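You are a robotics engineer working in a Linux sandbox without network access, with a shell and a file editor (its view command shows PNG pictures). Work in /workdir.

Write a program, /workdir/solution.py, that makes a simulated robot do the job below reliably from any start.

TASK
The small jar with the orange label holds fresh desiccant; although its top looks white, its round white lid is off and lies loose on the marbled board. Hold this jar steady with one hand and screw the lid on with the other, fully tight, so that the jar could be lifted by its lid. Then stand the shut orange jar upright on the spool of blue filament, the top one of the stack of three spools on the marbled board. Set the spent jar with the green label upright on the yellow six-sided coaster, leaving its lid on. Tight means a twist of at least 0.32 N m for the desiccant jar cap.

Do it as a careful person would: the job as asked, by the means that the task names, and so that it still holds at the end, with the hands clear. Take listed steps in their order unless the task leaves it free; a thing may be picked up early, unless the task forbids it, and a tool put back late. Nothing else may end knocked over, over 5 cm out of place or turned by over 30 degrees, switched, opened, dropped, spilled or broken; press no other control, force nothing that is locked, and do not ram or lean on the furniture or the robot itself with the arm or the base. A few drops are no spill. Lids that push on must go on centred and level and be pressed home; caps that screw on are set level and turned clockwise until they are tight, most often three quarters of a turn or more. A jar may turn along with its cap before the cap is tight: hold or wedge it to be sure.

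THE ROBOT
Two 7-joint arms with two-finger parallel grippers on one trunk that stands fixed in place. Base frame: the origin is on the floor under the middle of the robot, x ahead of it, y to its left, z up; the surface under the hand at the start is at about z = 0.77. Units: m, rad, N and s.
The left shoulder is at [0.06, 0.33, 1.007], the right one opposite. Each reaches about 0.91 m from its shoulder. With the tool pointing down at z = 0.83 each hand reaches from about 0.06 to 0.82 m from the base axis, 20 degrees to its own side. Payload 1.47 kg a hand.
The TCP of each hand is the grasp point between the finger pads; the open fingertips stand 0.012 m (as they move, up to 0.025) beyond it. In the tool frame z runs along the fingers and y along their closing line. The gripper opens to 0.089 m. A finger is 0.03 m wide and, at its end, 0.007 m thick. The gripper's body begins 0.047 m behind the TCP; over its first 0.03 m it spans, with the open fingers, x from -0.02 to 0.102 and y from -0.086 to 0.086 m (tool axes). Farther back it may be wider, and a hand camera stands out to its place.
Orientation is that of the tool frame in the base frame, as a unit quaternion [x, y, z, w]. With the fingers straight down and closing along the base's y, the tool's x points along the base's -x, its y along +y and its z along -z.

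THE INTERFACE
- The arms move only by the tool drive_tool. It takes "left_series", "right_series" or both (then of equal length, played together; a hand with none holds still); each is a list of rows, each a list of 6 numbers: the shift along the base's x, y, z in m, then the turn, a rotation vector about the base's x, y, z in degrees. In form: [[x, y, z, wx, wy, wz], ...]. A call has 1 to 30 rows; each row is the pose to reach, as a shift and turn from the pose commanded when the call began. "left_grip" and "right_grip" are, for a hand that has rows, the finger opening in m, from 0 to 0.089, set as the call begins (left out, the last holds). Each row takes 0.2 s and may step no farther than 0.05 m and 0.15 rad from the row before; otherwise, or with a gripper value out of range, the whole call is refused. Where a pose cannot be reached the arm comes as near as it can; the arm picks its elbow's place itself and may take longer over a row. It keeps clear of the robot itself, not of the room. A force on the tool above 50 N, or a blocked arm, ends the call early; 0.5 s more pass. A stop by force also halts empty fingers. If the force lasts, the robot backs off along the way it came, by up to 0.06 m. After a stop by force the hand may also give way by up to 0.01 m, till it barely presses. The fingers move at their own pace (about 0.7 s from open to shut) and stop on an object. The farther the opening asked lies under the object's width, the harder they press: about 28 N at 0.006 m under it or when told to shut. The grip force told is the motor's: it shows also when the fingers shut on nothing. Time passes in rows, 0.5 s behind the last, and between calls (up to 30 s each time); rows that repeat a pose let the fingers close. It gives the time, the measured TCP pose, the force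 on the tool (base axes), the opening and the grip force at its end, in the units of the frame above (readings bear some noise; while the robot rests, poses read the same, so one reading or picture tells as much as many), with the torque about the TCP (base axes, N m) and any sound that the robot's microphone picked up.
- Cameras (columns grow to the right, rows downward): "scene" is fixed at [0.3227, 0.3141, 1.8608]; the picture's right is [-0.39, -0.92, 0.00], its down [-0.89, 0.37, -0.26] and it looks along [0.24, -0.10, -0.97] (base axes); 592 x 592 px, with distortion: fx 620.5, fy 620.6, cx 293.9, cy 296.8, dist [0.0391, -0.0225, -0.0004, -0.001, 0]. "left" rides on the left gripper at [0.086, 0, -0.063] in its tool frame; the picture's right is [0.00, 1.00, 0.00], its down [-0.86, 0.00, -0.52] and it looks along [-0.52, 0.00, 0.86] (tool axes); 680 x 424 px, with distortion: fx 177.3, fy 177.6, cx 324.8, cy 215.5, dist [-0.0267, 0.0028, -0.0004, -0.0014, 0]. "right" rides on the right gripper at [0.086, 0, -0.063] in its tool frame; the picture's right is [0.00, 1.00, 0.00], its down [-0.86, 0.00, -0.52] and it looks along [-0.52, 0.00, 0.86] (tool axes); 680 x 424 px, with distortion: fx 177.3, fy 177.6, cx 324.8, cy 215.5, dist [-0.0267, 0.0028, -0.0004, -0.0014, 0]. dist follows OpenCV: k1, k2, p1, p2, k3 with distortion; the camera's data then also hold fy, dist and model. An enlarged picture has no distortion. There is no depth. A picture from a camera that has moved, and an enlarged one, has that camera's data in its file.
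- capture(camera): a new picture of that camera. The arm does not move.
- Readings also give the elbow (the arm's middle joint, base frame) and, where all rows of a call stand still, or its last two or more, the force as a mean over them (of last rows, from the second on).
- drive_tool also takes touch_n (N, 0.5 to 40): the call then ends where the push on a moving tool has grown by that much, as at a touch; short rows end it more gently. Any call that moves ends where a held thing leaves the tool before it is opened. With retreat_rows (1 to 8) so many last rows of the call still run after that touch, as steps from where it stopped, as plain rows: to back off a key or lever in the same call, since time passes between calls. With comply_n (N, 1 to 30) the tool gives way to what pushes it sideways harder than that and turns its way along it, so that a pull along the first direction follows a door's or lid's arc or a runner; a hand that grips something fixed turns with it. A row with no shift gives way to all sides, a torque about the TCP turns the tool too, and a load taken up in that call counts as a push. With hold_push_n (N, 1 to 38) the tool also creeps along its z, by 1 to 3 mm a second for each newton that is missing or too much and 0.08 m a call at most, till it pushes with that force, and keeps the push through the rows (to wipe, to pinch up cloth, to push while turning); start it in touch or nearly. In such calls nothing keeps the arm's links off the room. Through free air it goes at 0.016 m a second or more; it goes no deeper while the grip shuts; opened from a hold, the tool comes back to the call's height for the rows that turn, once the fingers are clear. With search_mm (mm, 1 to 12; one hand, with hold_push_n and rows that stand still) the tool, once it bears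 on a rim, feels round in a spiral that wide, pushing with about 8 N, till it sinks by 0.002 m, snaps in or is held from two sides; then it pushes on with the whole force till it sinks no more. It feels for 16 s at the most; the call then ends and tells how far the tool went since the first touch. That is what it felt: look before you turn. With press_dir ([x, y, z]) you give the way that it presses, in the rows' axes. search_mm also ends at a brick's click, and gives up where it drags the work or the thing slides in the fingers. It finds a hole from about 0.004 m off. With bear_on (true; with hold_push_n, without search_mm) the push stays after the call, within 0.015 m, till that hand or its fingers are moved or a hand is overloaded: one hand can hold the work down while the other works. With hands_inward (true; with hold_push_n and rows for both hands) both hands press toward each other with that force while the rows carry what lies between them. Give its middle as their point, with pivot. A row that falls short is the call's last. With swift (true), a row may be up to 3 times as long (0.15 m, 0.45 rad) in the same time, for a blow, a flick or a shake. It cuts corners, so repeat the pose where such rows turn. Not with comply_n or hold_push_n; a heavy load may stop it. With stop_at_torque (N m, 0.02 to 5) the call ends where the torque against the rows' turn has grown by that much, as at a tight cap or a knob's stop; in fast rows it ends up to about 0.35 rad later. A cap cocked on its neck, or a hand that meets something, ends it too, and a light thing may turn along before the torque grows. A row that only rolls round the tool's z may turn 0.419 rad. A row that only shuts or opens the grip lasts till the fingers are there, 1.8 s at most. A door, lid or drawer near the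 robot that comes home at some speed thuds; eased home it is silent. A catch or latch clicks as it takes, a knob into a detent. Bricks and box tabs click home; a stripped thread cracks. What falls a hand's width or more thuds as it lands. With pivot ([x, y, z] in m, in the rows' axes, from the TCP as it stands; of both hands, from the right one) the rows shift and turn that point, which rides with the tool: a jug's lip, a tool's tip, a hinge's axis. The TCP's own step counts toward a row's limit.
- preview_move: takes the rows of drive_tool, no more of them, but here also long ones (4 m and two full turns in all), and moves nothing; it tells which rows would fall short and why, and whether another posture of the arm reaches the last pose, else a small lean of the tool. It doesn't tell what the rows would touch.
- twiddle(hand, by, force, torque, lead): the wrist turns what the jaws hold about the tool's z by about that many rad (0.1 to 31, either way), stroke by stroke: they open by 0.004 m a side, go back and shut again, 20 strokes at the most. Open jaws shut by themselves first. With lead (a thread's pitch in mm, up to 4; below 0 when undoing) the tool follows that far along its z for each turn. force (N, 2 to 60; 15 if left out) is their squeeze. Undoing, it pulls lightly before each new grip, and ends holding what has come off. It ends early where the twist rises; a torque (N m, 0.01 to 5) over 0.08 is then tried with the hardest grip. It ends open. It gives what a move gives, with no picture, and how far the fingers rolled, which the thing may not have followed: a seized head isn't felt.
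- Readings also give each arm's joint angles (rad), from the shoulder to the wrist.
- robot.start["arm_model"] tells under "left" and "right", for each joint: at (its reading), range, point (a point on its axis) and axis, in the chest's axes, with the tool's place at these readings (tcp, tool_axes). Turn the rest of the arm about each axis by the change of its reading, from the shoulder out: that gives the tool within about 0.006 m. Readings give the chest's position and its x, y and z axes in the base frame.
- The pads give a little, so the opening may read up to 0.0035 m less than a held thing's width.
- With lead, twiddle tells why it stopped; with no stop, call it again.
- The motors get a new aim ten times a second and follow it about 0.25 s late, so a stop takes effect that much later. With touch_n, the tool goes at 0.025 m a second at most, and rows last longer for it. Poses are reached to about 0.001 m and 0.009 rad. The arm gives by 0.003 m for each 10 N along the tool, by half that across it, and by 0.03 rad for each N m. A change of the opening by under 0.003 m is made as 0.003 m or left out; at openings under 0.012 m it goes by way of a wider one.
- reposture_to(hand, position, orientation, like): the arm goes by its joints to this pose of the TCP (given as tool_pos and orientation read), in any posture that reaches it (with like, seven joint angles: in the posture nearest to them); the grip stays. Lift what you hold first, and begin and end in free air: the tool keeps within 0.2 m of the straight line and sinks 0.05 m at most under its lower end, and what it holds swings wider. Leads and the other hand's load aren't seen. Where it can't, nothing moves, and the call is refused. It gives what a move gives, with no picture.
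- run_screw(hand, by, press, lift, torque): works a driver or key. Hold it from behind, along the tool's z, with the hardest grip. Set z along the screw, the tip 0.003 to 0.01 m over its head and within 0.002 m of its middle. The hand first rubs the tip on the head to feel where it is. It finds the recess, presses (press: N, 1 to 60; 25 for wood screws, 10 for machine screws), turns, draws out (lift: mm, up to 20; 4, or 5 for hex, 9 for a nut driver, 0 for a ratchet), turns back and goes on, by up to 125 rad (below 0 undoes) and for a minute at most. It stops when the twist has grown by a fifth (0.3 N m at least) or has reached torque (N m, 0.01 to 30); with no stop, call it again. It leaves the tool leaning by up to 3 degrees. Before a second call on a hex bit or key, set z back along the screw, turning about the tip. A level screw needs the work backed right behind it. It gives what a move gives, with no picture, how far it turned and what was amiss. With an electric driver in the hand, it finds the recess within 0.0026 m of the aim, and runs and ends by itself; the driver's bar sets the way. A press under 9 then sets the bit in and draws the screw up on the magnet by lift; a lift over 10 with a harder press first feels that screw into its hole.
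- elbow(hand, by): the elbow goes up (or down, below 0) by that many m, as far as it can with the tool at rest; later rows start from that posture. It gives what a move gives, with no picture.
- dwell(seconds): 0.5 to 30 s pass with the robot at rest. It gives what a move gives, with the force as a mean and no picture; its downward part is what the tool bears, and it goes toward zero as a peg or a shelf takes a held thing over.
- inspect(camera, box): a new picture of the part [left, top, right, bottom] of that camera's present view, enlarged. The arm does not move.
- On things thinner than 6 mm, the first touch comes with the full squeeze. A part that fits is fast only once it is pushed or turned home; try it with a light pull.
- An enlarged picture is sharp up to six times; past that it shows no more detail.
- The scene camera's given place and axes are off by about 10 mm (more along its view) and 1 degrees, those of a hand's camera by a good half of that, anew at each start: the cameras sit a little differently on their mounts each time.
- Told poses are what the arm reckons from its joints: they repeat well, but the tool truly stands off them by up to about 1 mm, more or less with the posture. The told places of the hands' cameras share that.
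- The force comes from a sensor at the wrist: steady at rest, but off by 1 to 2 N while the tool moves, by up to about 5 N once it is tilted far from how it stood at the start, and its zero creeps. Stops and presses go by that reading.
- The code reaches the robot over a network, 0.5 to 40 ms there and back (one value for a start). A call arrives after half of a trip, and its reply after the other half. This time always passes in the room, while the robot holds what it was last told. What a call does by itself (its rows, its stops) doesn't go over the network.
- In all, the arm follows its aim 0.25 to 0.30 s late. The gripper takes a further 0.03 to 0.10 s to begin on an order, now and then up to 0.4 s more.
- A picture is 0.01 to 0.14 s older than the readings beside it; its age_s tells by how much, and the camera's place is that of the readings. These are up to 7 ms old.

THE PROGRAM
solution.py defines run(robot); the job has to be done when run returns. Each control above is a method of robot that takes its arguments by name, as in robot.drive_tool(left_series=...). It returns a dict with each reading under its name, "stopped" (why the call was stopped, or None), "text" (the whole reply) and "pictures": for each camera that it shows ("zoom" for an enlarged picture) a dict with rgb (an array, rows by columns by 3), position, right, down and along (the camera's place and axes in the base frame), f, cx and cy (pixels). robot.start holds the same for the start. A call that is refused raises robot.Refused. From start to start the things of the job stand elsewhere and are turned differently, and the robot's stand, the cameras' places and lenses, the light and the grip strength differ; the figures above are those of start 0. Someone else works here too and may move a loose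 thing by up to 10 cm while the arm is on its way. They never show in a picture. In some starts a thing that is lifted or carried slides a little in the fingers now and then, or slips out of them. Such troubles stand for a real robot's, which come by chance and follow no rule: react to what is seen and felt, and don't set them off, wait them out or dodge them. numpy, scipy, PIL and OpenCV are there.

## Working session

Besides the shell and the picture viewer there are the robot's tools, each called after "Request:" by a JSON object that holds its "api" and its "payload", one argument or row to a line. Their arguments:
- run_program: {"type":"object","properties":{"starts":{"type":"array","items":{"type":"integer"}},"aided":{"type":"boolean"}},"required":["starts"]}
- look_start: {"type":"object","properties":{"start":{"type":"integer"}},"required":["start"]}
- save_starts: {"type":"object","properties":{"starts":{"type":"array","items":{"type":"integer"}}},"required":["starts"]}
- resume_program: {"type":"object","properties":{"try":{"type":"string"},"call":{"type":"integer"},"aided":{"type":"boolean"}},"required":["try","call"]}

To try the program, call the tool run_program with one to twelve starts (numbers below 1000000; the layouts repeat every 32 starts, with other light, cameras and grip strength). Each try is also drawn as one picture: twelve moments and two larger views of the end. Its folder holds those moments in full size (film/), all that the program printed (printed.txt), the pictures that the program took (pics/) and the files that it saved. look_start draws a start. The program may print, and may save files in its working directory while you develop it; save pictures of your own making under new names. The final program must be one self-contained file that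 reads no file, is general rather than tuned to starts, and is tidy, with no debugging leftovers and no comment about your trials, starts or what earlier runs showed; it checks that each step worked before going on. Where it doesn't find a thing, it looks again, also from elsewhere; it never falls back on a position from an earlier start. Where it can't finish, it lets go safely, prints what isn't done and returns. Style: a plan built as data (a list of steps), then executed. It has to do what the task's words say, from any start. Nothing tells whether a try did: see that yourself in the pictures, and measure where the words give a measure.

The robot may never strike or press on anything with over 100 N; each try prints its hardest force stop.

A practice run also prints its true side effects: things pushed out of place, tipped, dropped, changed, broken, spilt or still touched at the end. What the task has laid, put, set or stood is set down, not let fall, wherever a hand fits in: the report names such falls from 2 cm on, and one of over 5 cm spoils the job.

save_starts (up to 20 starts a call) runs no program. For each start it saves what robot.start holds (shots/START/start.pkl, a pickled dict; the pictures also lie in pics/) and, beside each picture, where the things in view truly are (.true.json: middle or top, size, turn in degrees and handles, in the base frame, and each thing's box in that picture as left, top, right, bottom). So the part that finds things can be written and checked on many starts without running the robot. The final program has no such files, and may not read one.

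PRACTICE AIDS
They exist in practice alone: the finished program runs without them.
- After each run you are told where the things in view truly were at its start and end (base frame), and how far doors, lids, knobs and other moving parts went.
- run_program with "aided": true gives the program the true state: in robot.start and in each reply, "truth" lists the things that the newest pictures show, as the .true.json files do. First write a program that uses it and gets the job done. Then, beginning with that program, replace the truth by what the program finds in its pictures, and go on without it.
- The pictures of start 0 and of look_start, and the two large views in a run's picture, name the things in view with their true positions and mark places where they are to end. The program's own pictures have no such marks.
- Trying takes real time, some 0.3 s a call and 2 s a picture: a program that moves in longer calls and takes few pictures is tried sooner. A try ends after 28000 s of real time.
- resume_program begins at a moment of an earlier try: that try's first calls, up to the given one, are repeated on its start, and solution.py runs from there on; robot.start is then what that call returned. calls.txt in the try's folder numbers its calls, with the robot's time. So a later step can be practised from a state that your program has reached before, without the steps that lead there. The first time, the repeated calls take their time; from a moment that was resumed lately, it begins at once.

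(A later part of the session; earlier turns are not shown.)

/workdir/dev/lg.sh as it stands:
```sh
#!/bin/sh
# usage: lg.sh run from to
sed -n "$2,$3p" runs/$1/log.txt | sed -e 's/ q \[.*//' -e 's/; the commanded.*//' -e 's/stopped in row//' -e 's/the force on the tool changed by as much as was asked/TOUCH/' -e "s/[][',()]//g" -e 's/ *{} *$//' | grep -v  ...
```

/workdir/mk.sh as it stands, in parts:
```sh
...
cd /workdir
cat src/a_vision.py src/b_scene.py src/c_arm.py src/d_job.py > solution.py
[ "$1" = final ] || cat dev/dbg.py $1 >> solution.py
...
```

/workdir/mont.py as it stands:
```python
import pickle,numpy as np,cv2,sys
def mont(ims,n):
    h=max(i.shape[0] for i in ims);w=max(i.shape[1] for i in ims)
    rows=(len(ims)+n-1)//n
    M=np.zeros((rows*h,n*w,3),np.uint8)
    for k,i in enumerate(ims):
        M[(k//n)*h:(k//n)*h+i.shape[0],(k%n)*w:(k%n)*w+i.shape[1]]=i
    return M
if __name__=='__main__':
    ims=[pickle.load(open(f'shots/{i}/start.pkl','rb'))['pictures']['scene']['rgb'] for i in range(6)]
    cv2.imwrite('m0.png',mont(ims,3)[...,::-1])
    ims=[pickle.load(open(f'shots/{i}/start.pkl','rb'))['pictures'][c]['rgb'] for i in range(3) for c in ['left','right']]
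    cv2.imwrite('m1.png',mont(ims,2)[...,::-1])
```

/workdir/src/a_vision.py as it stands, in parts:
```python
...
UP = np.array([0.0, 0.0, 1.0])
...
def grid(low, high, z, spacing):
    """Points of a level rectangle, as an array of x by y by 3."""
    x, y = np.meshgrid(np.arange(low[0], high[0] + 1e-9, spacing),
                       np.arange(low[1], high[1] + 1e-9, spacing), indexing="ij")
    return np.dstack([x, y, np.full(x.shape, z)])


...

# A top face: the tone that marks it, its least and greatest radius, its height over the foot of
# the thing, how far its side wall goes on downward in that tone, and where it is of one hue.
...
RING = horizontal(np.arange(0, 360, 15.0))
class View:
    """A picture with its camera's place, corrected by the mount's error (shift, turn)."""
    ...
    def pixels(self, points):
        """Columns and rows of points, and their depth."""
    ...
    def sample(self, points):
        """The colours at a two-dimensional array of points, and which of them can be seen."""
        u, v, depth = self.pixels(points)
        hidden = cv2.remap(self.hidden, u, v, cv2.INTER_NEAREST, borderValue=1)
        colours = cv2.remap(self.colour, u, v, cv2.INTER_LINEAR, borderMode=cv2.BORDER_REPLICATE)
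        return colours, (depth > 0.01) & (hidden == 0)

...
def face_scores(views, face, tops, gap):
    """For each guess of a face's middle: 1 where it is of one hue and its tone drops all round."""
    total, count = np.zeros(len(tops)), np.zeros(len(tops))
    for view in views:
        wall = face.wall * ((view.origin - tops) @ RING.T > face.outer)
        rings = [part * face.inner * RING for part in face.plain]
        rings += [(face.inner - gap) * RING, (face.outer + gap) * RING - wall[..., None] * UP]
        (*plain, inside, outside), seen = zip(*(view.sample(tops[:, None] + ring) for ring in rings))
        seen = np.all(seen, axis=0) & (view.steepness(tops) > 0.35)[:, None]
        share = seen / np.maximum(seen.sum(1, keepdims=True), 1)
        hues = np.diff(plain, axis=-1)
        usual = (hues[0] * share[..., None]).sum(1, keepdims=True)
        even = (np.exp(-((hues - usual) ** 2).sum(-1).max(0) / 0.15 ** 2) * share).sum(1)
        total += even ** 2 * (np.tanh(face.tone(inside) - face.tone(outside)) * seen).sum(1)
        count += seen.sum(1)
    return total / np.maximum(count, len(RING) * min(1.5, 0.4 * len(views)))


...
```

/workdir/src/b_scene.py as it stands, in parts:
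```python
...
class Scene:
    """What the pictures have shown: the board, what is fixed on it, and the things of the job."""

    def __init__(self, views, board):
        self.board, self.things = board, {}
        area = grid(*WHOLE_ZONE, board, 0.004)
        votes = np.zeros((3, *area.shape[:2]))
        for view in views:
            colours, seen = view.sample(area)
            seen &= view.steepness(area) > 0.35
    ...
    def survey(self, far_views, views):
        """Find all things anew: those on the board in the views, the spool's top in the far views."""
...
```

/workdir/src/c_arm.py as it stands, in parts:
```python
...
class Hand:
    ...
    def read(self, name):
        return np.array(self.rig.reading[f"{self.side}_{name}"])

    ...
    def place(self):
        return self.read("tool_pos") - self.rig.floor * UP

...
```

```bash
cd /workdir; wc -l runs/012_start12/log.txt; dev/lg.sh 012_start12 1 420 | grep -v ' cap ' | sed -n '8,30p;95,330p' | cut -c1-125
```

```text
505 runs/012_start12/log.txt
  #11 t14.9 l 0.4904 0.3995 1.03 w 0.0888 F -0.1 0.1 0.1 Tz 0.01 0.02
  #13 t17.9 l 0.4199 0.2301 1.0095 w 0.0888 F -0.2 0.1 0.2 Tz -0.01 0.02
  search h0.198 0.79 0.813 0.382 0.0
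  search h0.059 0.92 0.405 0.396 0.0 0.69 0.5 0.417 -0.0
  search h0.062 0.95 0.5 0.419 0.0 0.67 0.406 0.399 0.0
  search h0.071 0.75 0.499 0.421 0.0 0.34 0.409 0.407 -0.0
  search h0.062 0.47 0.816 0.351 0.198
  label 0.405 0.396 0.843 {orange: 0.39 green: 0.0}
  label 0.5   0.417 0.843 {orange: 0.0 green: 0.31}
  label 0.5   0.419 0.846 {orange: 0.0 green: 0.28}
  label 0.406 0.399 0.846 {orange: 0.37 green: 0.0}
  label 0.499 0.421 0.855 {orange: 0.0 green: 0.26}
  label 0.409 0.407 0.855 {orange: 0.29 green: 0.0}
  label 0.816 0.351 1.044 {orange: 0.69 green: 0.0}
  search h0.007 0.65 0.393 0.536 0.0
  search h0.012 0.89 0.39 0.199 -0.0
things {spool: 0.8135 0.3818 0.0 0.198 orange: 0.4048 0.3963 0.0 0.059 green: 0.5002 0.4191 0.0 0.062 coaster: 0.3932 0.5358 
> move_jar_to_work_place
< best_heading -30.0
  #16 t26.6 l 0.4045 0.3965 0.8901 w 0.08 F -0.5 0.0 0.1 Tz -0.01 0.02 {left_grip: 0.08}  
  search h0.059 0.91 0.405 0.397 0.0
< sight True
  #18 t30.4 l 0.4047 0.3958 0.8183 w 0.08 F -0.1 -0.1 0.2 Tz 0.0 -0.02 {touch_n: 5}  
  #64 t87.8 l 0.413 0.3322 0.8626 w 0.0579 F -1.4 0.9 6.3 Tz 0.04 -0.04 {stop_at_torque: 0.15}  
  moments 0.044 0.032 -124.5
< stroke 69.53496612019194
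> stroke -55.0 -125.0
  #65 t89.2 l 0.4125 0.3323 0.8626 w 0.068 F 0.2 0.8 0.2 Tz 0.02 0.02 {left_grip: 0.068}  
  #66 t92.0 l 0.4111 0.3315 0.861 w 0.068 F 0.2 0.0 0.0 Tz -0.01 -0.01
  #67 t92.9 l 0.41 0.3318 0.8632 w 0.068 F 0.1 -0.3 -0.2 Tz 0.01 0.0
  moments 0.01  0.001 -54.7
  #68 t93.9 l 0.4103 0.3325 0.8635 w 0.0576 F 1.4 1.2 0.5 Tz 0.03 0.01 {left_grip: 0.04}  
  #69 t94.7 l 0.4105 0.3325 0.8635 w 0.0576 F -0.9 0.2 5.2 Tz 0.05 -0.01
  #70 t99.0 l 0.413 0.3324 0.8625 w 0.0576 F -2.1 2.2 6.4 Tz 0.06 -0.06 {stop_at_torque: 0.15}  
  moments 0.067 0.055 -124.8
< stroke 69.78504365661695
> stroke -55.0 -125.0
  #71 t100.4 l 0.4125 0.3325 0.8625 w 0.0675 F 0.6 0.6 0.3 Tz -0.03 0.06 {left_grip: 0.068}  
  #72 t103.2 l 0.4107 0.331 0.8615 w 0.0675 F 0.1 -0.2 -0.2 Tz -0.01 0.02
  #73 t104.2 l 0.4109 0.3324 0.863 w 0.0675 F -0.1 0.2 -0.1 Tz 0.0 0.01
  moments  0.    -0.009 -55.0
  #74 t105.1 l 0.4108 0.3324 0.863 w 0.0576 F -0.2 0.2 0.5 Tz -0.02 0.02 {left_grip: 0.04}  
  #75 t105.9 l 0.4109 0.3324 0.863 w 0.0576 F -1.1 -0.2 2.8 Tz -0.01 0.03
  #76 t110.3 l 0.4131 0.332 0.8618 w 0.0576 F -0.9 2.5 4.0 Tz 0.06 -0.02 {stop_at_torque: 0.15}  
  moments 0.065 0.013 -125.0
< stroke 70.03557042638118
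> stroke -55.0 -125.0
  #77 t111.7 l 0.4128 0.332 0.8618 w 0.0675 F 0.2 0.7 0.1 Tz 0.02 0.05 {left_grip: 0.068}  
  #78 t114.4 l 0.4103 0.3314 0.8616 w 0.0675 F 0.0 -0.2 -0.1 Tz 0.02 0.05
  #79 t115.4 l 0.4112 0.3328 0.863 w 0.0675 F 0.1 -0.2 0.4 Tz 0.02 0.04
  #80 t116.4 l 0.4104 0.3313 0.8629 w 0.0675 F -0.4 -0.3 -0.3 Tz 0.03 0.05
  moments  0.031 -0.051 -54.7
  #81 t117.3 l 0.4104 0.3316 0.8633 w 0.0579 F 1.9 0.9 -0.3 Tz 0.02 0.02 {left_grip: 0.04}  
  #82 t118.1 l 0.4103 0.3316 0.8633 w 0.0579 F 2.4 0.8 1.7 Tz 0.02 0.04
  #83 t120.9 l 0.4114 0.332 0.8629 w 0.0579 F 2.0 0.4 0.6 Tz -0.31 0.29 {stop_at_torque: 0.15}  12 left hand: the torque grew
  #84 t121.9 l 0.4117 0.3323 0.8629 w 0.0579 F 1.0 0.5 0.1 Tz 0.25 -0.22
  moments 0.248 0.223 -96.4
  #85 t122.9 l 0.4119 0.3322 0.8629 w 0.0579 F 0.6 0.1 0.0 Tz 0.28 -0.31
  moments 0.279 0.311 -99.1
  #86 t123.8 l 0.4121 0.3323 0.8628 w 0.0579 F 0.1 0.2 0.3 Tz 0.36 -0.35
  moments 0.36  0.347 -102.2
  #87 t124.8 l 0.4123 0.3322 0.8628 w 0.0579 F -0.3 -0.3 -0.3 Tz 0.44 -0.44
  moments 0.44  0.436 -105.1
  #88 t125.8 l 0.4123 0.3323 0.8627 w 0.0579 F -0.4 0.5 0.4 Tz 0.49 -0.49
  moments 0.491 0.486 -107.8
  #89 t126.8 l 0.4126 0.3322 0.8627 w 0.0579 F -0.5 0.7 0.3 Tz 0.58 -0.56
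  moments 0.582 0.555 -110.7
< stroke 55.67240289846774
  #90 t127.7 l 0.4126 0.3324 0.8628 w 0.072 F 0.6 0.4 -0.1 Tz -0.02 0.03 {left_grip: 0.072}  
  #91 t129.3 l 0.4199 0.3522 0.9082 w 0.072 F 0.5 0.4 -0.2 Tz -0.03 0.04
  #92 t130.3 l 0.4208 0.352 0.9115 w 0.072 F 0.4 1.0 0.2 Tz 0.0 0.05
  #93 t131.2 r 0.4111 0.3245 0.8128 w 0.0803 F 0.3 -0.1 0.1 Tz 0.01 0.05 {right_grip: 0.08}  
  #94 t133.2 r 0.4098 0.2437 0.828 w 0.0803 F 0.1 0.2 0.3 Tz 0.01 0.02
  #95 t134.6 r 0.4103 0.2451 0.9367 w 0.0803 F 0.4 0.0 0.2 Tz 0.0 0.06
  #96 t136.9 r 0.3191 -0.0305 1.0051 w 0.0803 F 0.2 0.2 0.2 Tz -0.01 0.04
> lid_height
< best_heading -110.0
> measure orange -110.0
  #98 t138.6 l 0.382 0.25 0.8962 w 0.072 F -0.2 -0.1 0.9 Tz 0.0 0.04 {left_grip: 0.072}  
  disc 0.4122 0.33   0.8464 1.0
< measure 0.06209727595152614
< lid_height 0.06209727595152614
> stand_on_spool
< best_heading -100.0
  #102 t140.4 l 0.4127 0.3304 0.8915 w 0.08 F 0.4 0.3 -0.2 Tz -0.02 0.02 {left_grip: 0.08}  
  search h0.062 0.76 0.411 0.328 0.0
< sight True
  #104 t144.2 l 0.4117 0.3301 0.821 w 0.08 F 0.4 0.5 0.1 Tz -0.02 0.01 {touch_n: 5}  
> take orange 0.035 0.04
  #105 t145.4 l 0.4116 0.3301 0.821 w 0.0563 F -0.1 0.4 0.3 Tz 0.01 0.01 {left_grip: 0.04}  
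  #106 t147.2 l 0.4117 0.3296 0.8604 w 0.0563 F 0.1 0.3 -1.0 Tz 0.0 0.04
  #107 t150.6 l 0.6468 0.4142 1.0597 w 0.0563 F -0.5 -1.2 -1.1 Tz 0.1 0.05
  #108 t152.5 l 0.769 0.3903 1.0589 w 0.0563 F -0.4 -0.9 -1.4 Tz 0.07 0.04
  search h0.198 0.89 0.817 0.38 0.0
< sight True
  #110 t155.5 l 0.7699 0.3909 1.019 w 0.0563 F -0.3 -1.0 0.7 Tz 0.11 0.05 {touch_n: 3}  12 left hand: TOUCH
> let_go 0.198
  #111 t156.7 l 0.7699 0.3908 1.019 w 0.0715 F -0.7 -1.0 0.3 Tz 0.09 0.02 {left_grip: 0.072}  
  #112 t158.4 l 0.7692 0.3911 1.0891 w 0.0715 F -0.6 -0.3 -0.1 Tz 0.04 0.05
  search h0.062 0.67 0.765 0.393 0.198
< sight False
  #114 t160.1 l 0.6461 0.4138 1.0892 w 0.0715 F -0.7 -0.8 -0.5 Tz 0.07 0.03
> set_on_coaster
< best_heading -70.0
  #116 t162.9 l 0.5008 0.4191 0.891 w 0.0803 F 0.5 0.1 0.5 Tz 0.01 0.05 {left_grip: 0.08}  
  search h0.062 0.96 0.5 0.419 0.0
< sight True
  #118 t166.5 l 0.5003 0.419 0.8214 w 0.0803 F -0.2 -0.3 0.7 Tz 0.0 0.06 {touch_n: 5}  
> take green 0.035 0.04
  #119 t167.4 l 0.5004 0.419 0.8215 w 0.0579 F -0.2 -0.2 1.1 Tz 0.0 0.06 {left_grip: 0.04}  
  #120 t169.2 l 0.5008 0.4193 0.8621 w 0.0579 F -0.1 -0.1 -0.7 Tz -0.01 0.08
< best_heading -70.0
  #122 t171.0 l 0.4151 0.4742 0.8606 w 0.0579 F -0.3 0.0 -0.6 Tz 0.0 0.05
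  search h0.007 0.43 0.389 0.536 0.0
< sight False
< best_heading -70.0
  #125 t172.1 l 0.4114 0.4752 0.8615 w 0.0579 F 0.4 0.0 -0.4 Tz 0.01 0.04
  search h0.007 0.46 0.388 0.536 0.0
< sight True
  #127 t173.5 l 0.3893 0.5369 0.8613 w 0.0579 F -0.1 0.3 -0.4 Tz 0.0 0.07
  search h0.007 0.57 0.397 0.536 0.0
< sight True
  #129 t176.2 l 0.3894 0.5357 0.8285 w 0.0579 F 0.0 0.1 1.1 Tz 0.01 0.07 {touch_n: 3}  11 left hand: TOUCH
> let_go 0.003
  #130 t177.2 l 0.3893 0.5357 0.8284 w 0.072 F -0.2 0.3 0.6 Tz 0.01 0.07 {left_grip: 0.072}  
  #131 t178.9 l 0.3894 0.5355 0.8942 w 0.072 F -0.1 -0.2 0.2 Tz 0.0 0.07
> measure green -70.0
  #132 t180.3 l 0.4193 0.4547 0.8966 w 0.072 F 0.1 0.1 0.5 Tz 0.0 0.04 {left_grip: 0.072}  
  disc 0.3898 0.5356 0.8529 0.99
< measure 0.0655796536427069
> check_result
> survey
  #135 t182.0 l 0.419 0.4552 1.0363 w 0.0888 F -0.1 0.1 0.7 Tz 0.0 0.07 {left_grip: 0.089}  
  #136 t184.5 l 0.6 0.3992 1.175 w 0.0888 F -0.1 -0.5 -0.1 Tz 0.04 0.08
  #139 t186.6 l 0.4095 0.4208 1.0369 w 0.0888 F 0.0 -0.1 0.1 Tz 0.0 0.09
  #141 t189.6 l 0.4607 0.5102 1.036 w 0.0888 F 0.3 -0.2 0.4 Tz 0.0 0.01
  #143 t192.6 l 0.4897 0.3996 1.036 w 0.0888 F -0.1 0.1 0.7 Tz 0.01 0.03
  #145 t195.6 l 0.42 0.23 1.0164 w 0.0888 F -0.3 0.0 0.7 Tz 0.01 0.04
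  search h0.198 0.39 0.812 0.38 0.0
  search h0.059 0.49 0.386 0.533 -0.0 0.32 0.751 0.099 0.0
  search h0.062 0.73 0.389 0.537 0.0 0.46 0.765 0.375 0.0
  search h0.071 0.82 0.389 0.535 0.0 0.56 0.759 0.359 -0.0
  label 0.386 0.533 0.843 {orange: 0.0 green: 0.16}
  label 0.751 0.099 0.843 {orange: 0.0 green: 0.01}
  label 0.389 0.537 0.846 {orange: 0.0 green: 0.18}
  label 0.765 0.375 0.846 {orange: 0.25 green: 0.0}
  label 0.389 0.535 0.855 {orange: 0.0 green: 0.24}
  label 0.759 0.359 0.855 {orange: 0.27 green: 0.0}
  search h0.007 0.53 0.389 0.535 0.0
  search h0.012 0.33 0.684 0.399 0.0
  #147 t202.0 l 0.3996 0.1999 0.9867 w 0.0888 F -0.1 -0.2 0.8 Tz 0.01 0.03
  #149 t204.0 l 0.5406 0.3408 1.0252 w 0.0888 F -0.3 0.3 0.6 Tz 0.02 0.06
  #151 t206.0 l 0.5199 0.5496 1.0268 w 0.0888 F 0.1 -0.2 0.7 Tz 0.0 0.01
  #153 t208.8 l 0.3596 0.5001 0.9862 w 0.0888 F -0.2 0.2 0.5 Tz 0.01 0.03
  search h0.198 0.39 0.812 0.38 0.0
  search h0.059 0.48 0.385 0.534 -0.0 0.39 0.765 0.371 0.0
  search h0.062 0.78 0.388 0.535 0.0 0.45 0.765 0.373 0.0
  search h0.071 0.86 0.389 0.536 0.0 0.54 0.761 0.353 0.0
  label 0.385 0.534 0.843 {orange: 0.0 green: 0.12}
  label 0.765 0.371 0.843 {orange: 0.35 green: 0.0}
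  label 0.388 0.535 0.846 {orange: 0.0 green: 0.14}
  label 0.765 0.373 0.846 {orange: 0.29 green: 0.0}
  label 0.389 0.536 0.855 {orange: 0.0 green: 0.18}
  label 0.761 0.353 0.855 {orange: 0.35 green: 0.0}
  search h0.007 0.48 0.389 0.536 0.0
  search h0.012 0.33 0.684 0.399 0.0
things {orange: 0.7614 0.3535 0.0 0.071 green: 0.3884 0.5353 0.0 0.062 coaster: 0.3889 0.536 0.0 0.007} mount -0.0022  0.0022
  #155 t219.2 l 0.4204 0.4195 1.1663 w 0.0888 F 0.1 -0.3 0.4 Tz 0.0 0.06
> stand_on_spool
! stand_on_spool the spool is not to be seen
> recover
  #156 t219.9 l 0.4202 0.4195 1.1662 w 0.0888 F 0.1 -0.5 0.6 Tz 0.0 0.05 {left_grip: 0.0888}  
> survey
  #157 t220.9 l 0.4202 0.4195 1.1662 w 0.0888 F 0.3 -0.5 0.1 Tz 0.01 0.04 {left_grip: 0.089}  
  #158 t222.7 l 0.6005 0.3998 1.1756 w 0.0888 F -0.3 -0.6 -0.4 Tz 0.04 0.06
  #161 t224.7 l 0.4094 0.4202 1.037 w 0.0888 F 0.1 0.0 0.0 Tz 0.01 0.09
  #163 t227.7 l 0.4599 0.5107 1.036 w 0.0888 F 0.1 -0.3 0.1 Tz 0.0 0.07
  #165 t230.7 l 0.4905 0.3994 1.0364 w 0.0888 F 0.0 -0.5 0.8 Tz 0.0 0.08
  #167 t233.7 l 0.4194 0.2305 1.0163 w 0.0888 F 0.1 0.1 0.3 Tz 0.02 0.05
  search h0.198 0.38 0.814 0.38 -0.0
  search h0.059 0.48 0.386 0.534 0.0 0.39 0.765 0.37 0.0
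  search h0.062 0.71 0.388 0.537 0.0 0.47 0.765 0.377 0.0
  search h0.071 0.83 0.389 0.535 0.0 0.52 0.755 0.387 -0.0
  label 0.386 0.534 0.843 {orange: 0.0 green: 0.16}
  label 0.765 0.37  0.843 {orange: 0.23 green: 0.0}
  label 0.388 0.537 0.846 {orange: 0.0 green: 0.18}
  label 0.765 0.377 0.846 {orange: 0.26 green: 0.0}
  label 0.389 0.535 0.855 {orange: 0.0 green: 0.24}
  label 0.755 0.387 0.855 {orange: 0.45 green: 0.0}
  search h0.007 0.46 0.39 0.536 -0.0
  search h0.012 0.26 0.365 0.463 -0.0
  #169 t239.9 l 0.4004 0.1994 0.9858 w 0.0888 F 0.1 -0.1 0.4 Tz 0.0 0.04
  #171 t241.9 l 0.5395 0.3407 1.0259 w 0.0888 F 0.0 0.0 0.3 Tz 0.0 0.03
  #173 t243.9 l 0.5203 0.5497 1.0269 w 0.0888 F 0.2 -0.4 0.3 Tz 0.01 0.04
  #175 t246.7 l 0.3602 0.4991 0.9856 w 0.0888 F 0.5 -0.2 0.4 Tz 0.0 0.08
  search h0.198 0.38 0.814 0.38 -0.0
  search h0.059 0.49 0.385 0.534 0.0 0.38 0.765 0.371 -0.0
  search h0.062 0.77 0.388 0.535 0.0 0.44 0.765 0.376 0.0
  search h0.071 0.87 0.389 0.536 0.0 0.53 0.762 0.353 -0.0
  label 0.385 0.534 0.843 {orange: 0.0 green: 0.12}
  label 0.765 0.371 0.843 {orange: 0.3 green: 0.0}
  label 0.388 0.535 0.846 {orange: 0.0 green: 0.14}
  label 0.765 0.376 0.846 {orange: 0.36 green: 0.0}
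  label 0.389 0.536 0.855 {orange: 0.0 green: 0.18}
  label 0.762 0.353 0.855 {orange: 0.31 green: 0.0}
  search h0.007 0.46 0.39 0.537 0.0
  search h0.012 0.33 0.684 0.399 0.0
things {orange: 0.7617 0.3526 -0.0 0.071 green: 0.3884 0.5353 0.0 0.062 coaster: 0.3901 0.5365 0.0 0.007} mount -0.0022  0.00
> stand_on_spool
! stand_on_spool the spool is not to be seen
> recover
  #177 t255.1 l 0.3605 0.4992 0.9859 w 0.0888 F 0.4 -0.2 0.5 Tz 0.0 0.06 {left_grip: 0.0888}  
  #178 t256.1 l 0.3605 0.4992 0.9859 w 0.0888 F 0.4 -0.2 0.6 Tz 0.0 0.05
  #179 t257.1 l 0.3605 0.4992 0.9859 w 0.0888 F 0.1 -0.2 0.4 Tz 0.0 0.06
> survey
  #180 t258.2 l 0.3606 0.5001 1.0362 w 0.0888 F 0.1 -0.5 0.5 Tz 0.0 0.06 {left_grip: 0.089}  
  #181 t261.4 l 0.5996 0.3987 1.1764 w 0.0888 F -0.1 -1.1 -0.1 Tz 0.07 0.07
  #184 t263.4 l 0.4093 0.421 1.0356 w 0.0888 F 0.8 -0.3 0.6 Tz 0.0 0.04
  #186 t266.4 l 0.4609 0.5103 1.0366 w 0.0888 F 0.4 -0.7 0.1 Tz 0.01 0.07
  #188 t269.4 l 0.4899 0.3995 1.0363 w 0.0888 F 0.3 -0.3 0.5 Tz 0.0 0.07
  #190 t272.4 l 0.4203 0.2303 1.0158 w 0.0888 F 0.6 0.0 0.1 Tz 0.01 0.04
  search h0.198 0.38 0.812 0.38 0.0
  search h0.059 0.48 0.386 0.534 -0.0 0.45 0.765 0.375 0.0
  search h0.062 0.73 0.389 0.537 0.0 0.49 0.765 0.377 0.0
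  search h0.071 0.83 0.389 0.535 0.0 0.57 0.759 0.36 -0.0
  label 0.386 0.534 0.843 {orange: 0.0 green: 0.16}
  label 0.765 0.375 0.843 {orange: 0.39 green: 0.0}
  label 0.389 0.537 0.846 {orange: 0.0 green: 0.19}
  label 0.765 0.377 0.846 {orange: 0.42 green: 0.0}
  label 0.389 0.535 0.855 {orange: 0.0 green: 0.24}
  label 0.759 0.36  0.855 {orange: 0.32 green: 0.0}
  search h0.007 0.52 0.39 0.536 0.0
  search h0.012 0.34 0.684 0.399 -0.0
  #192 t278.4 l 0.3997 0.2 0.9862 w 0.0888 F 0.5 -0.1 0.3 Tz 0.0 0.02
  #194 t280.4 l 0.5397 0.3402 1.0268 w 0.0888 F 0.4 0.0 0.3 Tz 0.0 0.06
  #196 t282.6 l 0.52 0.55 1.0255 w 0.0888 F 0.4 -0.2 0.3 Tz 0.0 0.04
  #198 t285.4 l 0.3599 0.4995 0.9863 w 0.0888 F -0.1 -0.3 0.2 Tz 0.0 0.04
  search h0.198 0.38 0.812 0.38 0.0
  search h0.059 0.49 0.384 0.535 0.0 0.4 0.765 0.371 0.0
  search h0.062 0.78 0.388 0.535 0.0 0.46 0.764 0.373 0.0
  search h0.071 0.87 0.389 0.536 0.0 0.55 0.761 0.353 -0.0
  label 0.384 0.535 0.843 {orange: 0.0 green: 0.14}
  label 0.765 0.371 0.843 {orange: 0.43 green: 0.0}
  label 0.388 0.535 0.846 {orange: 0.0 green: 0.14}
  label 0.764 0.373 0.846 {orange: 0.48 green: 0.0}
  label 0.389 0.536 0.855 {orange: 0.0 green: 0.18}
  label 0.761 0.353 0.855 {orange: 0.47 green: 0.0}
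  search h0.007 0.49 0.39 0.535 0.0
  search h0.012 0.33 0.683 0.399 -0.0
things {orange: 0.7607 0.3534 -0.0 0.071 green: 0.3884 0.5352 0.0 0.062 coaster: 0.3898 0.535 0.0 0.007} mount -0.0022  0.002
> check_result
> survey
  #200 t294.2 l 0.3598 0.4991 1.0367 w 0.0888 F 0.3 -0.2 0.2 Tz 0.01 0.04 {left_grip: 0.089}  
  #201 t297.4 l 0.6009 0.3999 1.1762 w 0.0888 F 0.1 -0.5 -0.2 Tz 0.02 0.04
  #204 t299.4 l 0.4094 0.4209 1.0359 w 0.0888 F 0.3 0.0 0.6 Tz 0.0 0.07
  #206 t302.4 l 0.4606 0.51 1.0365 w 0.0888 F 0.1 -0.4 0.3 Tz -0.01 0.09
```

View /workdir/runs/012_start12/film.png

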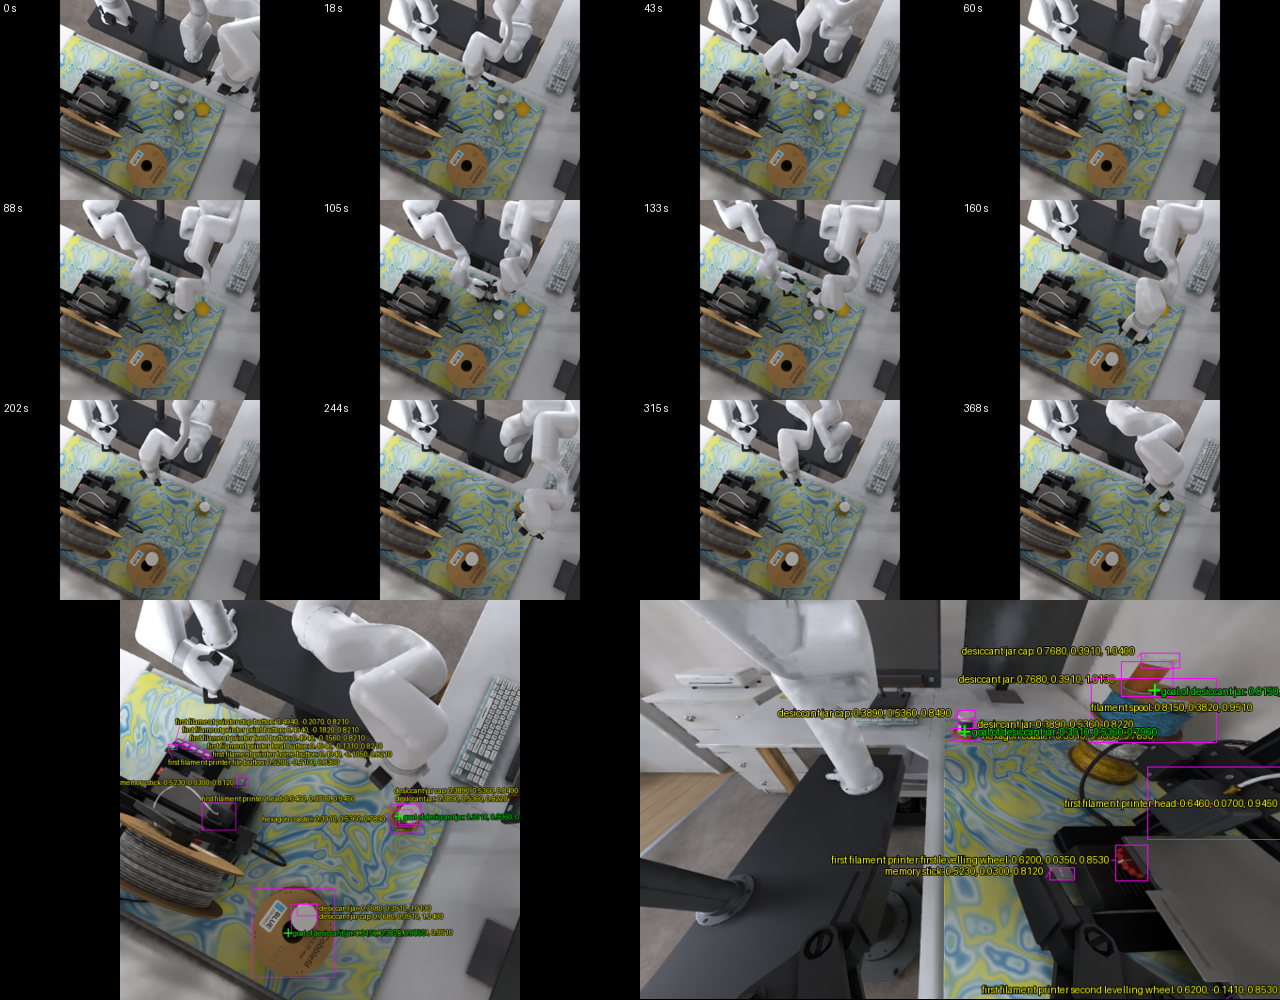

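```bash
cd /workdir; cat > dev/v8.py <<'EOF'
import pickle,time,sys,glob
sys.path.insert(0,'.')
for f in 'a_vision b_scene'.split(): exec(open(f'src/{f}.py').read())
from mont import mont
from PIL import Image
np.set_printoptions(precision=3,suppress=True,linewidth=200)
def load(path):
    S=pickle.load(open(path,'rb')); V=[]
    for pic,o,a,h in S['views']:
        pic=dict(pic); pic['rgb']=cv2.imdecode(pic['rgb'],1)
        v=View(pic,np.zeros(6)); v.origin,v.axes,v.hidden=o,a,cv2.imdecode(h,0); V.append(v)
    return V,S
def crop(v,p,r,z=160):
    u,w,_=v.pixels(p+r*RING); c=np.array([u.mean(),w.mean()]); h=max(np.ptp(u),np.ptp(w))/2
    M=np.array([[z/(2*h),0,z/2-c[0]*z/(2*h)],[0,z/(2*h),z/2-c[1]*z/(2*h)]])
    return cv2.warpAffine(v.picture['rgb'],M,(z,z),flags=cv2.INTER_CUBIC)
if __name__=='__main__':
    ims=[]
    for f,p in (('012_start12/survey1',(0.391,0.536)),('012_start12/survey2',(0.391,0.536)),('012_start9/survey1',(0.597,0.303)),('012_start9/survey6',(0.597,0.303))):
        V,S=load(f'runs/{f}.pkl')
        ims+=[crop(v,np.array([*p,S['board']+0.007]),0.075,220) for v in V[1:5]]
        ims.append(crop(V[0],np.array([0.815 if '12' in f[4:] else 0.865,0.382,S['board']+0.198]),0.15,220))
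    Image.fromarray(mont(ims,5)).save('m0.png')
EOF
ls runs/012_start9/*.pkl; python3 dev/v8.py
```

```text
runs/012_start9/survey1.pkl
runs/012_start9/survey10.pkl
runs/012_start9/survey11.pkl
runs/012_start9/survey12.pkl
runs/012_start9/survey2.pkl
runs/012_start9/survey3.pkl
runs/012_start9/survey4.pkl
runs/012_start9/survey5.pkl
runs/012_start9/survey6.pkl
runs/012_start9/survey7.pkl
runs/012_start9/survey8.pkl
runs/012_start9/survey9.pkl
```

View /workdir/m0.png

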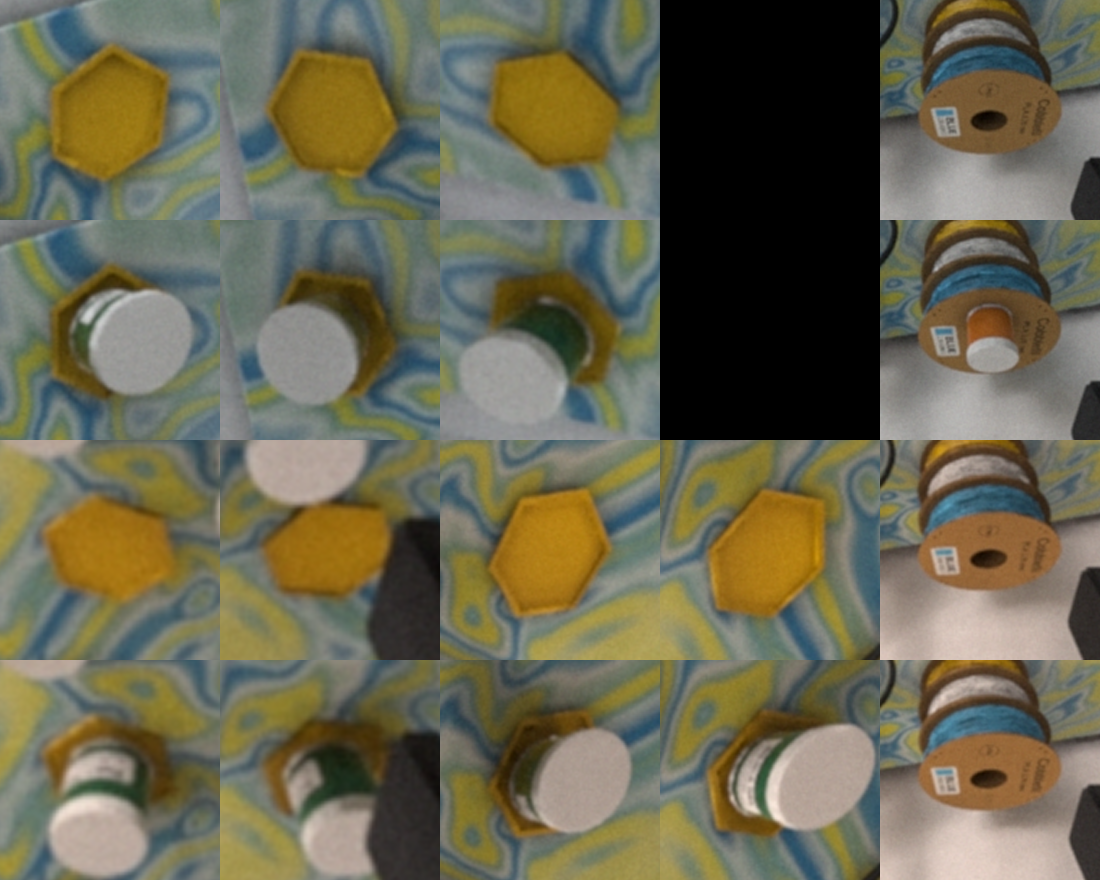

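```bash
cd /workdir; cat > dev/v9.py <<'EOF'
exec(open('dev/v8.py').read().split("if __name__")[0])
import json
for d in sorted(glob.glob('runs/012_*')):
    V,S=load(d+'/survey1.pkl')
    t=[l for l in open(d+'/log.txt') if l.startswith('things')][0]
    T=eval(t[7:t.index('} mount')+1])
    c=[x for x in (S['truth'] or []) if x[0]=='ter']
    cp=np.array(T['coaster'][0] if 'coaster' in T else (0.561,0.55,0))+S['board']*UP
    out=[]
    for v in V[1:4]:
        col,seen=v.sample(grid(cp-0.02,cp+0.02,cp[2],0.002))
        g=grid((0.39,0.2),(0.62,0.6),S['board'],0.002); b,s2=v.sample(g); s2&=np.linalg.norm(g-cp,axis=-1)>0.06
        for n in ('orange','green'): s2&=np.linalg.norm((g-T[n][0])[...,:2],axis=-1)>0.08
        if seen.sum()>50:
            col=col[seen]; b=b[s2]
            out.append(np.round([np.median(col[:,0]-col[:,2]),np.percentile(b[:,0]-b[:,2],99),np.median(col[:,0]-col[:,1]),np.percentile(b[:,0]-b[:,1],99),np.exp(np.median(col[:,0]))-10],2))
    print(d[-7:],np.mean(out,0))
# the saved starts, left camera
for s in range(32):
    P=pickle.load(open(f'shots/{s}/start.pkl','rb'))['pictures']['left']
    f=glob.glob(f'shots/{s}/**/*left*.true.json',recursive=True)[0]; J=json.load(open(f)); J=J['things'] if isinstance(J,dict) else J
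    c=[x for x in J if 'coaster' in x['name']]
    if not c: continue
    v=View(P,np.zeros(6)); cp=np.array(c[0]['centre']); col,seen=v.sample(grid(cp-0.012,cp+0.012,cp[2],0.002))
    g=grid((0.39,0.15),(0.62,0.6),0.786,0.002); b,s2=v.sample(g); s2&=np.linalg.norm(g-cp,axis=-1)>0.08
    if seen.sum()>50:
        col=col[seen]; b=b[s2]; print(s,np.round([np.median(col[:,0]-col[:,2]),np.percentile(b[:,0]-b[:,2],97),np.exp(np.median(col[:,0]))-10],2),end='; ')
EOF
python3 dev/v9.py
```

```text
start10 [  1.595   0.835   0.23    0.015 170.22 ]
start11 [  1.583   0.89    0.263   0.033 143.23 ]
start12 [  1.66    0.783   0.23    0.003 147.473]
start13 [  2.02    0.895   0.19   -0.005 151.08 ]
start14 [  1.817   0.847   0.297   0.07  199.943]
start15 [  1.823   0.903   0.25    0.04  162.277]
_start8 [  1.723   0.94    0.277   0.067 150.333]
_start9 [  1.807   0.84    0.327   0.093 166.86 ]
0 [  1.49   0.64 158.12]; 1 [  1.93   0.82 137.78]; 2 [  2.02   0.81 181.  ]; 3 [  1.84   0.75 141.36]; 4 [  1.73   0.57 152.02]; 5 [  1.79   0.65 149.15]; 6 [  1.77   0.79 174.48]; 7 [  1.65   0.68 140.84]; 8 [  1.53   0.73 144.36]; 9 [  1.79   0.69 159.78]; 10 [  1.49   0.63 132.88]; 11 [  1.42   0.6  101.25]; 12 [  1.57   0.59 130.25]; 13 [  1.59   0.61 123.73]; 14 [  1.67   0.71 141.23]; 15 [  1.61   0.66 140.56]; 16 [  1.88   0.72 131.28]; 17 [  2.12   0.87 161.51]; 18 [  1.74   0.66 160.02]; 19 [  1.58   0.68 139.48]; 20 [  1.58   0.72 149.87]; 21 [  1.76   0.52 135.92]; 22 [  1.85   0.76 138.83]; 23 [  1.68   0.71 155.26]; 24 [  1.85   0.59 141.58]; 25 [  1.54   0.65 133.19]; 26 [  1.55   0.56 128.25]; 27 [  2.25   0.77 163.35]; 28 [  1.78   0.75 125.12]; 29 [  1.74   0.72 174.57]; 30 [  1.53   0.65 141.  ]; 31 [  1.71   0.6  174.21]; 
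```

```bash
cd /workdir; cat > dev/ed.py <<'EOF'
def sub(path, old, new, count=1):
    s=open(path).read()
    assert old in s, (path, old[:60])
    open(path,'w').write(s.replace(old,new,count))
def between(path, a, b, new):
    s=open(path).read(); i=s.index(a); j=s.index(b,i)
    open(path,'w').write(s[:i]+new+s[j:])
V,S,A,J='src/a_vision.py','src/b_scene.py','src/c_arm.py','src/d_job.py'
EOF
python3 - <<'EOF'
exec(open('dev/ed.py').read())
between(V,'# A top face:','RING = ','''def goldenness(colour):
    return 6 * np.maximum(colour[..., 0] - colour[..., 2], 1.0)


# A top face: the tone that marks it, its least and greatest radius, its height over the foot of
# the thing, how far its side wall goes on downward in that tone, at which parts of its radius it
# is of one hue, and how much that hue may vary.
Face = namedtuple("Face", "tone inner outer height wall plain spread")
LID = Face(whiteness, 0.029, 0.029, 0.012, 0.012, (0.35, 0.72), 0.15)
OPEN_JAR = Face(whiteness, 0.026, 0.026, 0.059, 0.010, (0.35, 0.72), 0.15)
SHUT_JAR = LID._replace(height=0.062)
SEATED_JAR = LID._replace(height=0.065)
PERCHED_JAR = LID._replace(height=0.071)
COASTER = Face(goldenness, 0.039, 0.045, 0.007, 0.007, (0.88,), 0.6)
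SPOOLS = Face(warmth, 0.099, 0.101, 0.198, 0.003, (0.9,), 0.25)

''')
sub(V,'/ 0.15 ** 2','/ face.spread ** 2')
EOF
cat > dev/v10.py <<'EOF'
exec(open('dev/v8.py').read().split("if __name__")[0])
_s=Scene.search
def s(self,views,face,g,foot=0.0,number=1):
    r=_s(self,views,face,g,foot,2 if face in (COASTER,SPOOLS) else number)
    if face in (COASTER,SPOOLS) or foot: print('  h%.3f'%face.height,[(round(float(sc),2),t.place[:2].round(3).tolist()) for sc,t in r],end='')
    return r
Scene.search=s
for f in '12/survey1 12/survey2 9/survey1 9/survey7 8/survey1 8/survey9 15/survey1 15/survey9'.split():
    V,S=load(f'runs/012_start{f}.pkl'); sc=Scene(V[1:5],S['board']); print(f,end=''); sc.survey(V[:1],V[1:]); print()
EOF
python3 dev/v10.py
```

```text
12/survey1  h0.198 [(0.83, [0.815, 0.382]), (0.25, [0.629, 0.162])]  h0.062 [(0.47, [0.816, 0.351])]  h0.007 [(0.96, [0.393, 0.535]), (0.02, [0.444, 0.567])]
12/survey2  h0.198 [(0.53, [0.814, 0.381]), (0.26, [0.629, 0.107])]  h0.062 [(0.9, [0.767, 0.391])]  h0.007 [(0.87, [0.39, 0.536]), (0.05, [0.424, 0.563])]
9/survey1  h0.198 [(0.81, [0.862, 0.381]), (0.23, [0.597, 0.115])]  h0.062 [(0.49, [0.859, 0.358])]  h0.007 [(0.9, [0.596, 0.304]), (0.08, [0.639, 0.315])]
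9/survey7  h0.198 [(0.8, [0.862, 0.381]), (0.25, [0.61, 0.111])]  h0.062 [(0.49, [0.858, 0.358])]  h0.007 [(0.75, [0.596, 0.303]), (0.08, [0.644, 0.318])]
8/survey1  h0.198 [(0.9, [0.808, 0.383]), (0.32, [0.782, 0.099])]  h0.062 [(0.49, [0.811, 0.355])]  h0.007 [(0.96, [0.479, 0.524]), (0.03, [0.468, 0.576])]
8/survey9  h0.198 [(0.9, [0.81, 0.383]), (0.24, [0.589, 0.636])]  h0.062 [(0.46, [0.823, 0.357])]  h0.007 [(0.84, [0.477, 0.522]), (0.05, [0.523, 0.521])]
15/survey1  h0.198 [(0.85, [0.854, 0.383]), (0.28, [0.659, 0.165])]  h0.062 [(0.54, [0.842, 0.454])]  h0.007 [(0.98, [0.481, 0.534]), (0.02, [0.543, 0.559])]
15/survey9  h0.198 [(0.87, [0.855, 0.384]), (0.25, [0.553, 0.627])]  h0.062 [(0.59, [0.855, 0.459])]  h0.007 [(0.82, [0.48, 0.533]), (0.06, [0.5, 0.576])]
```

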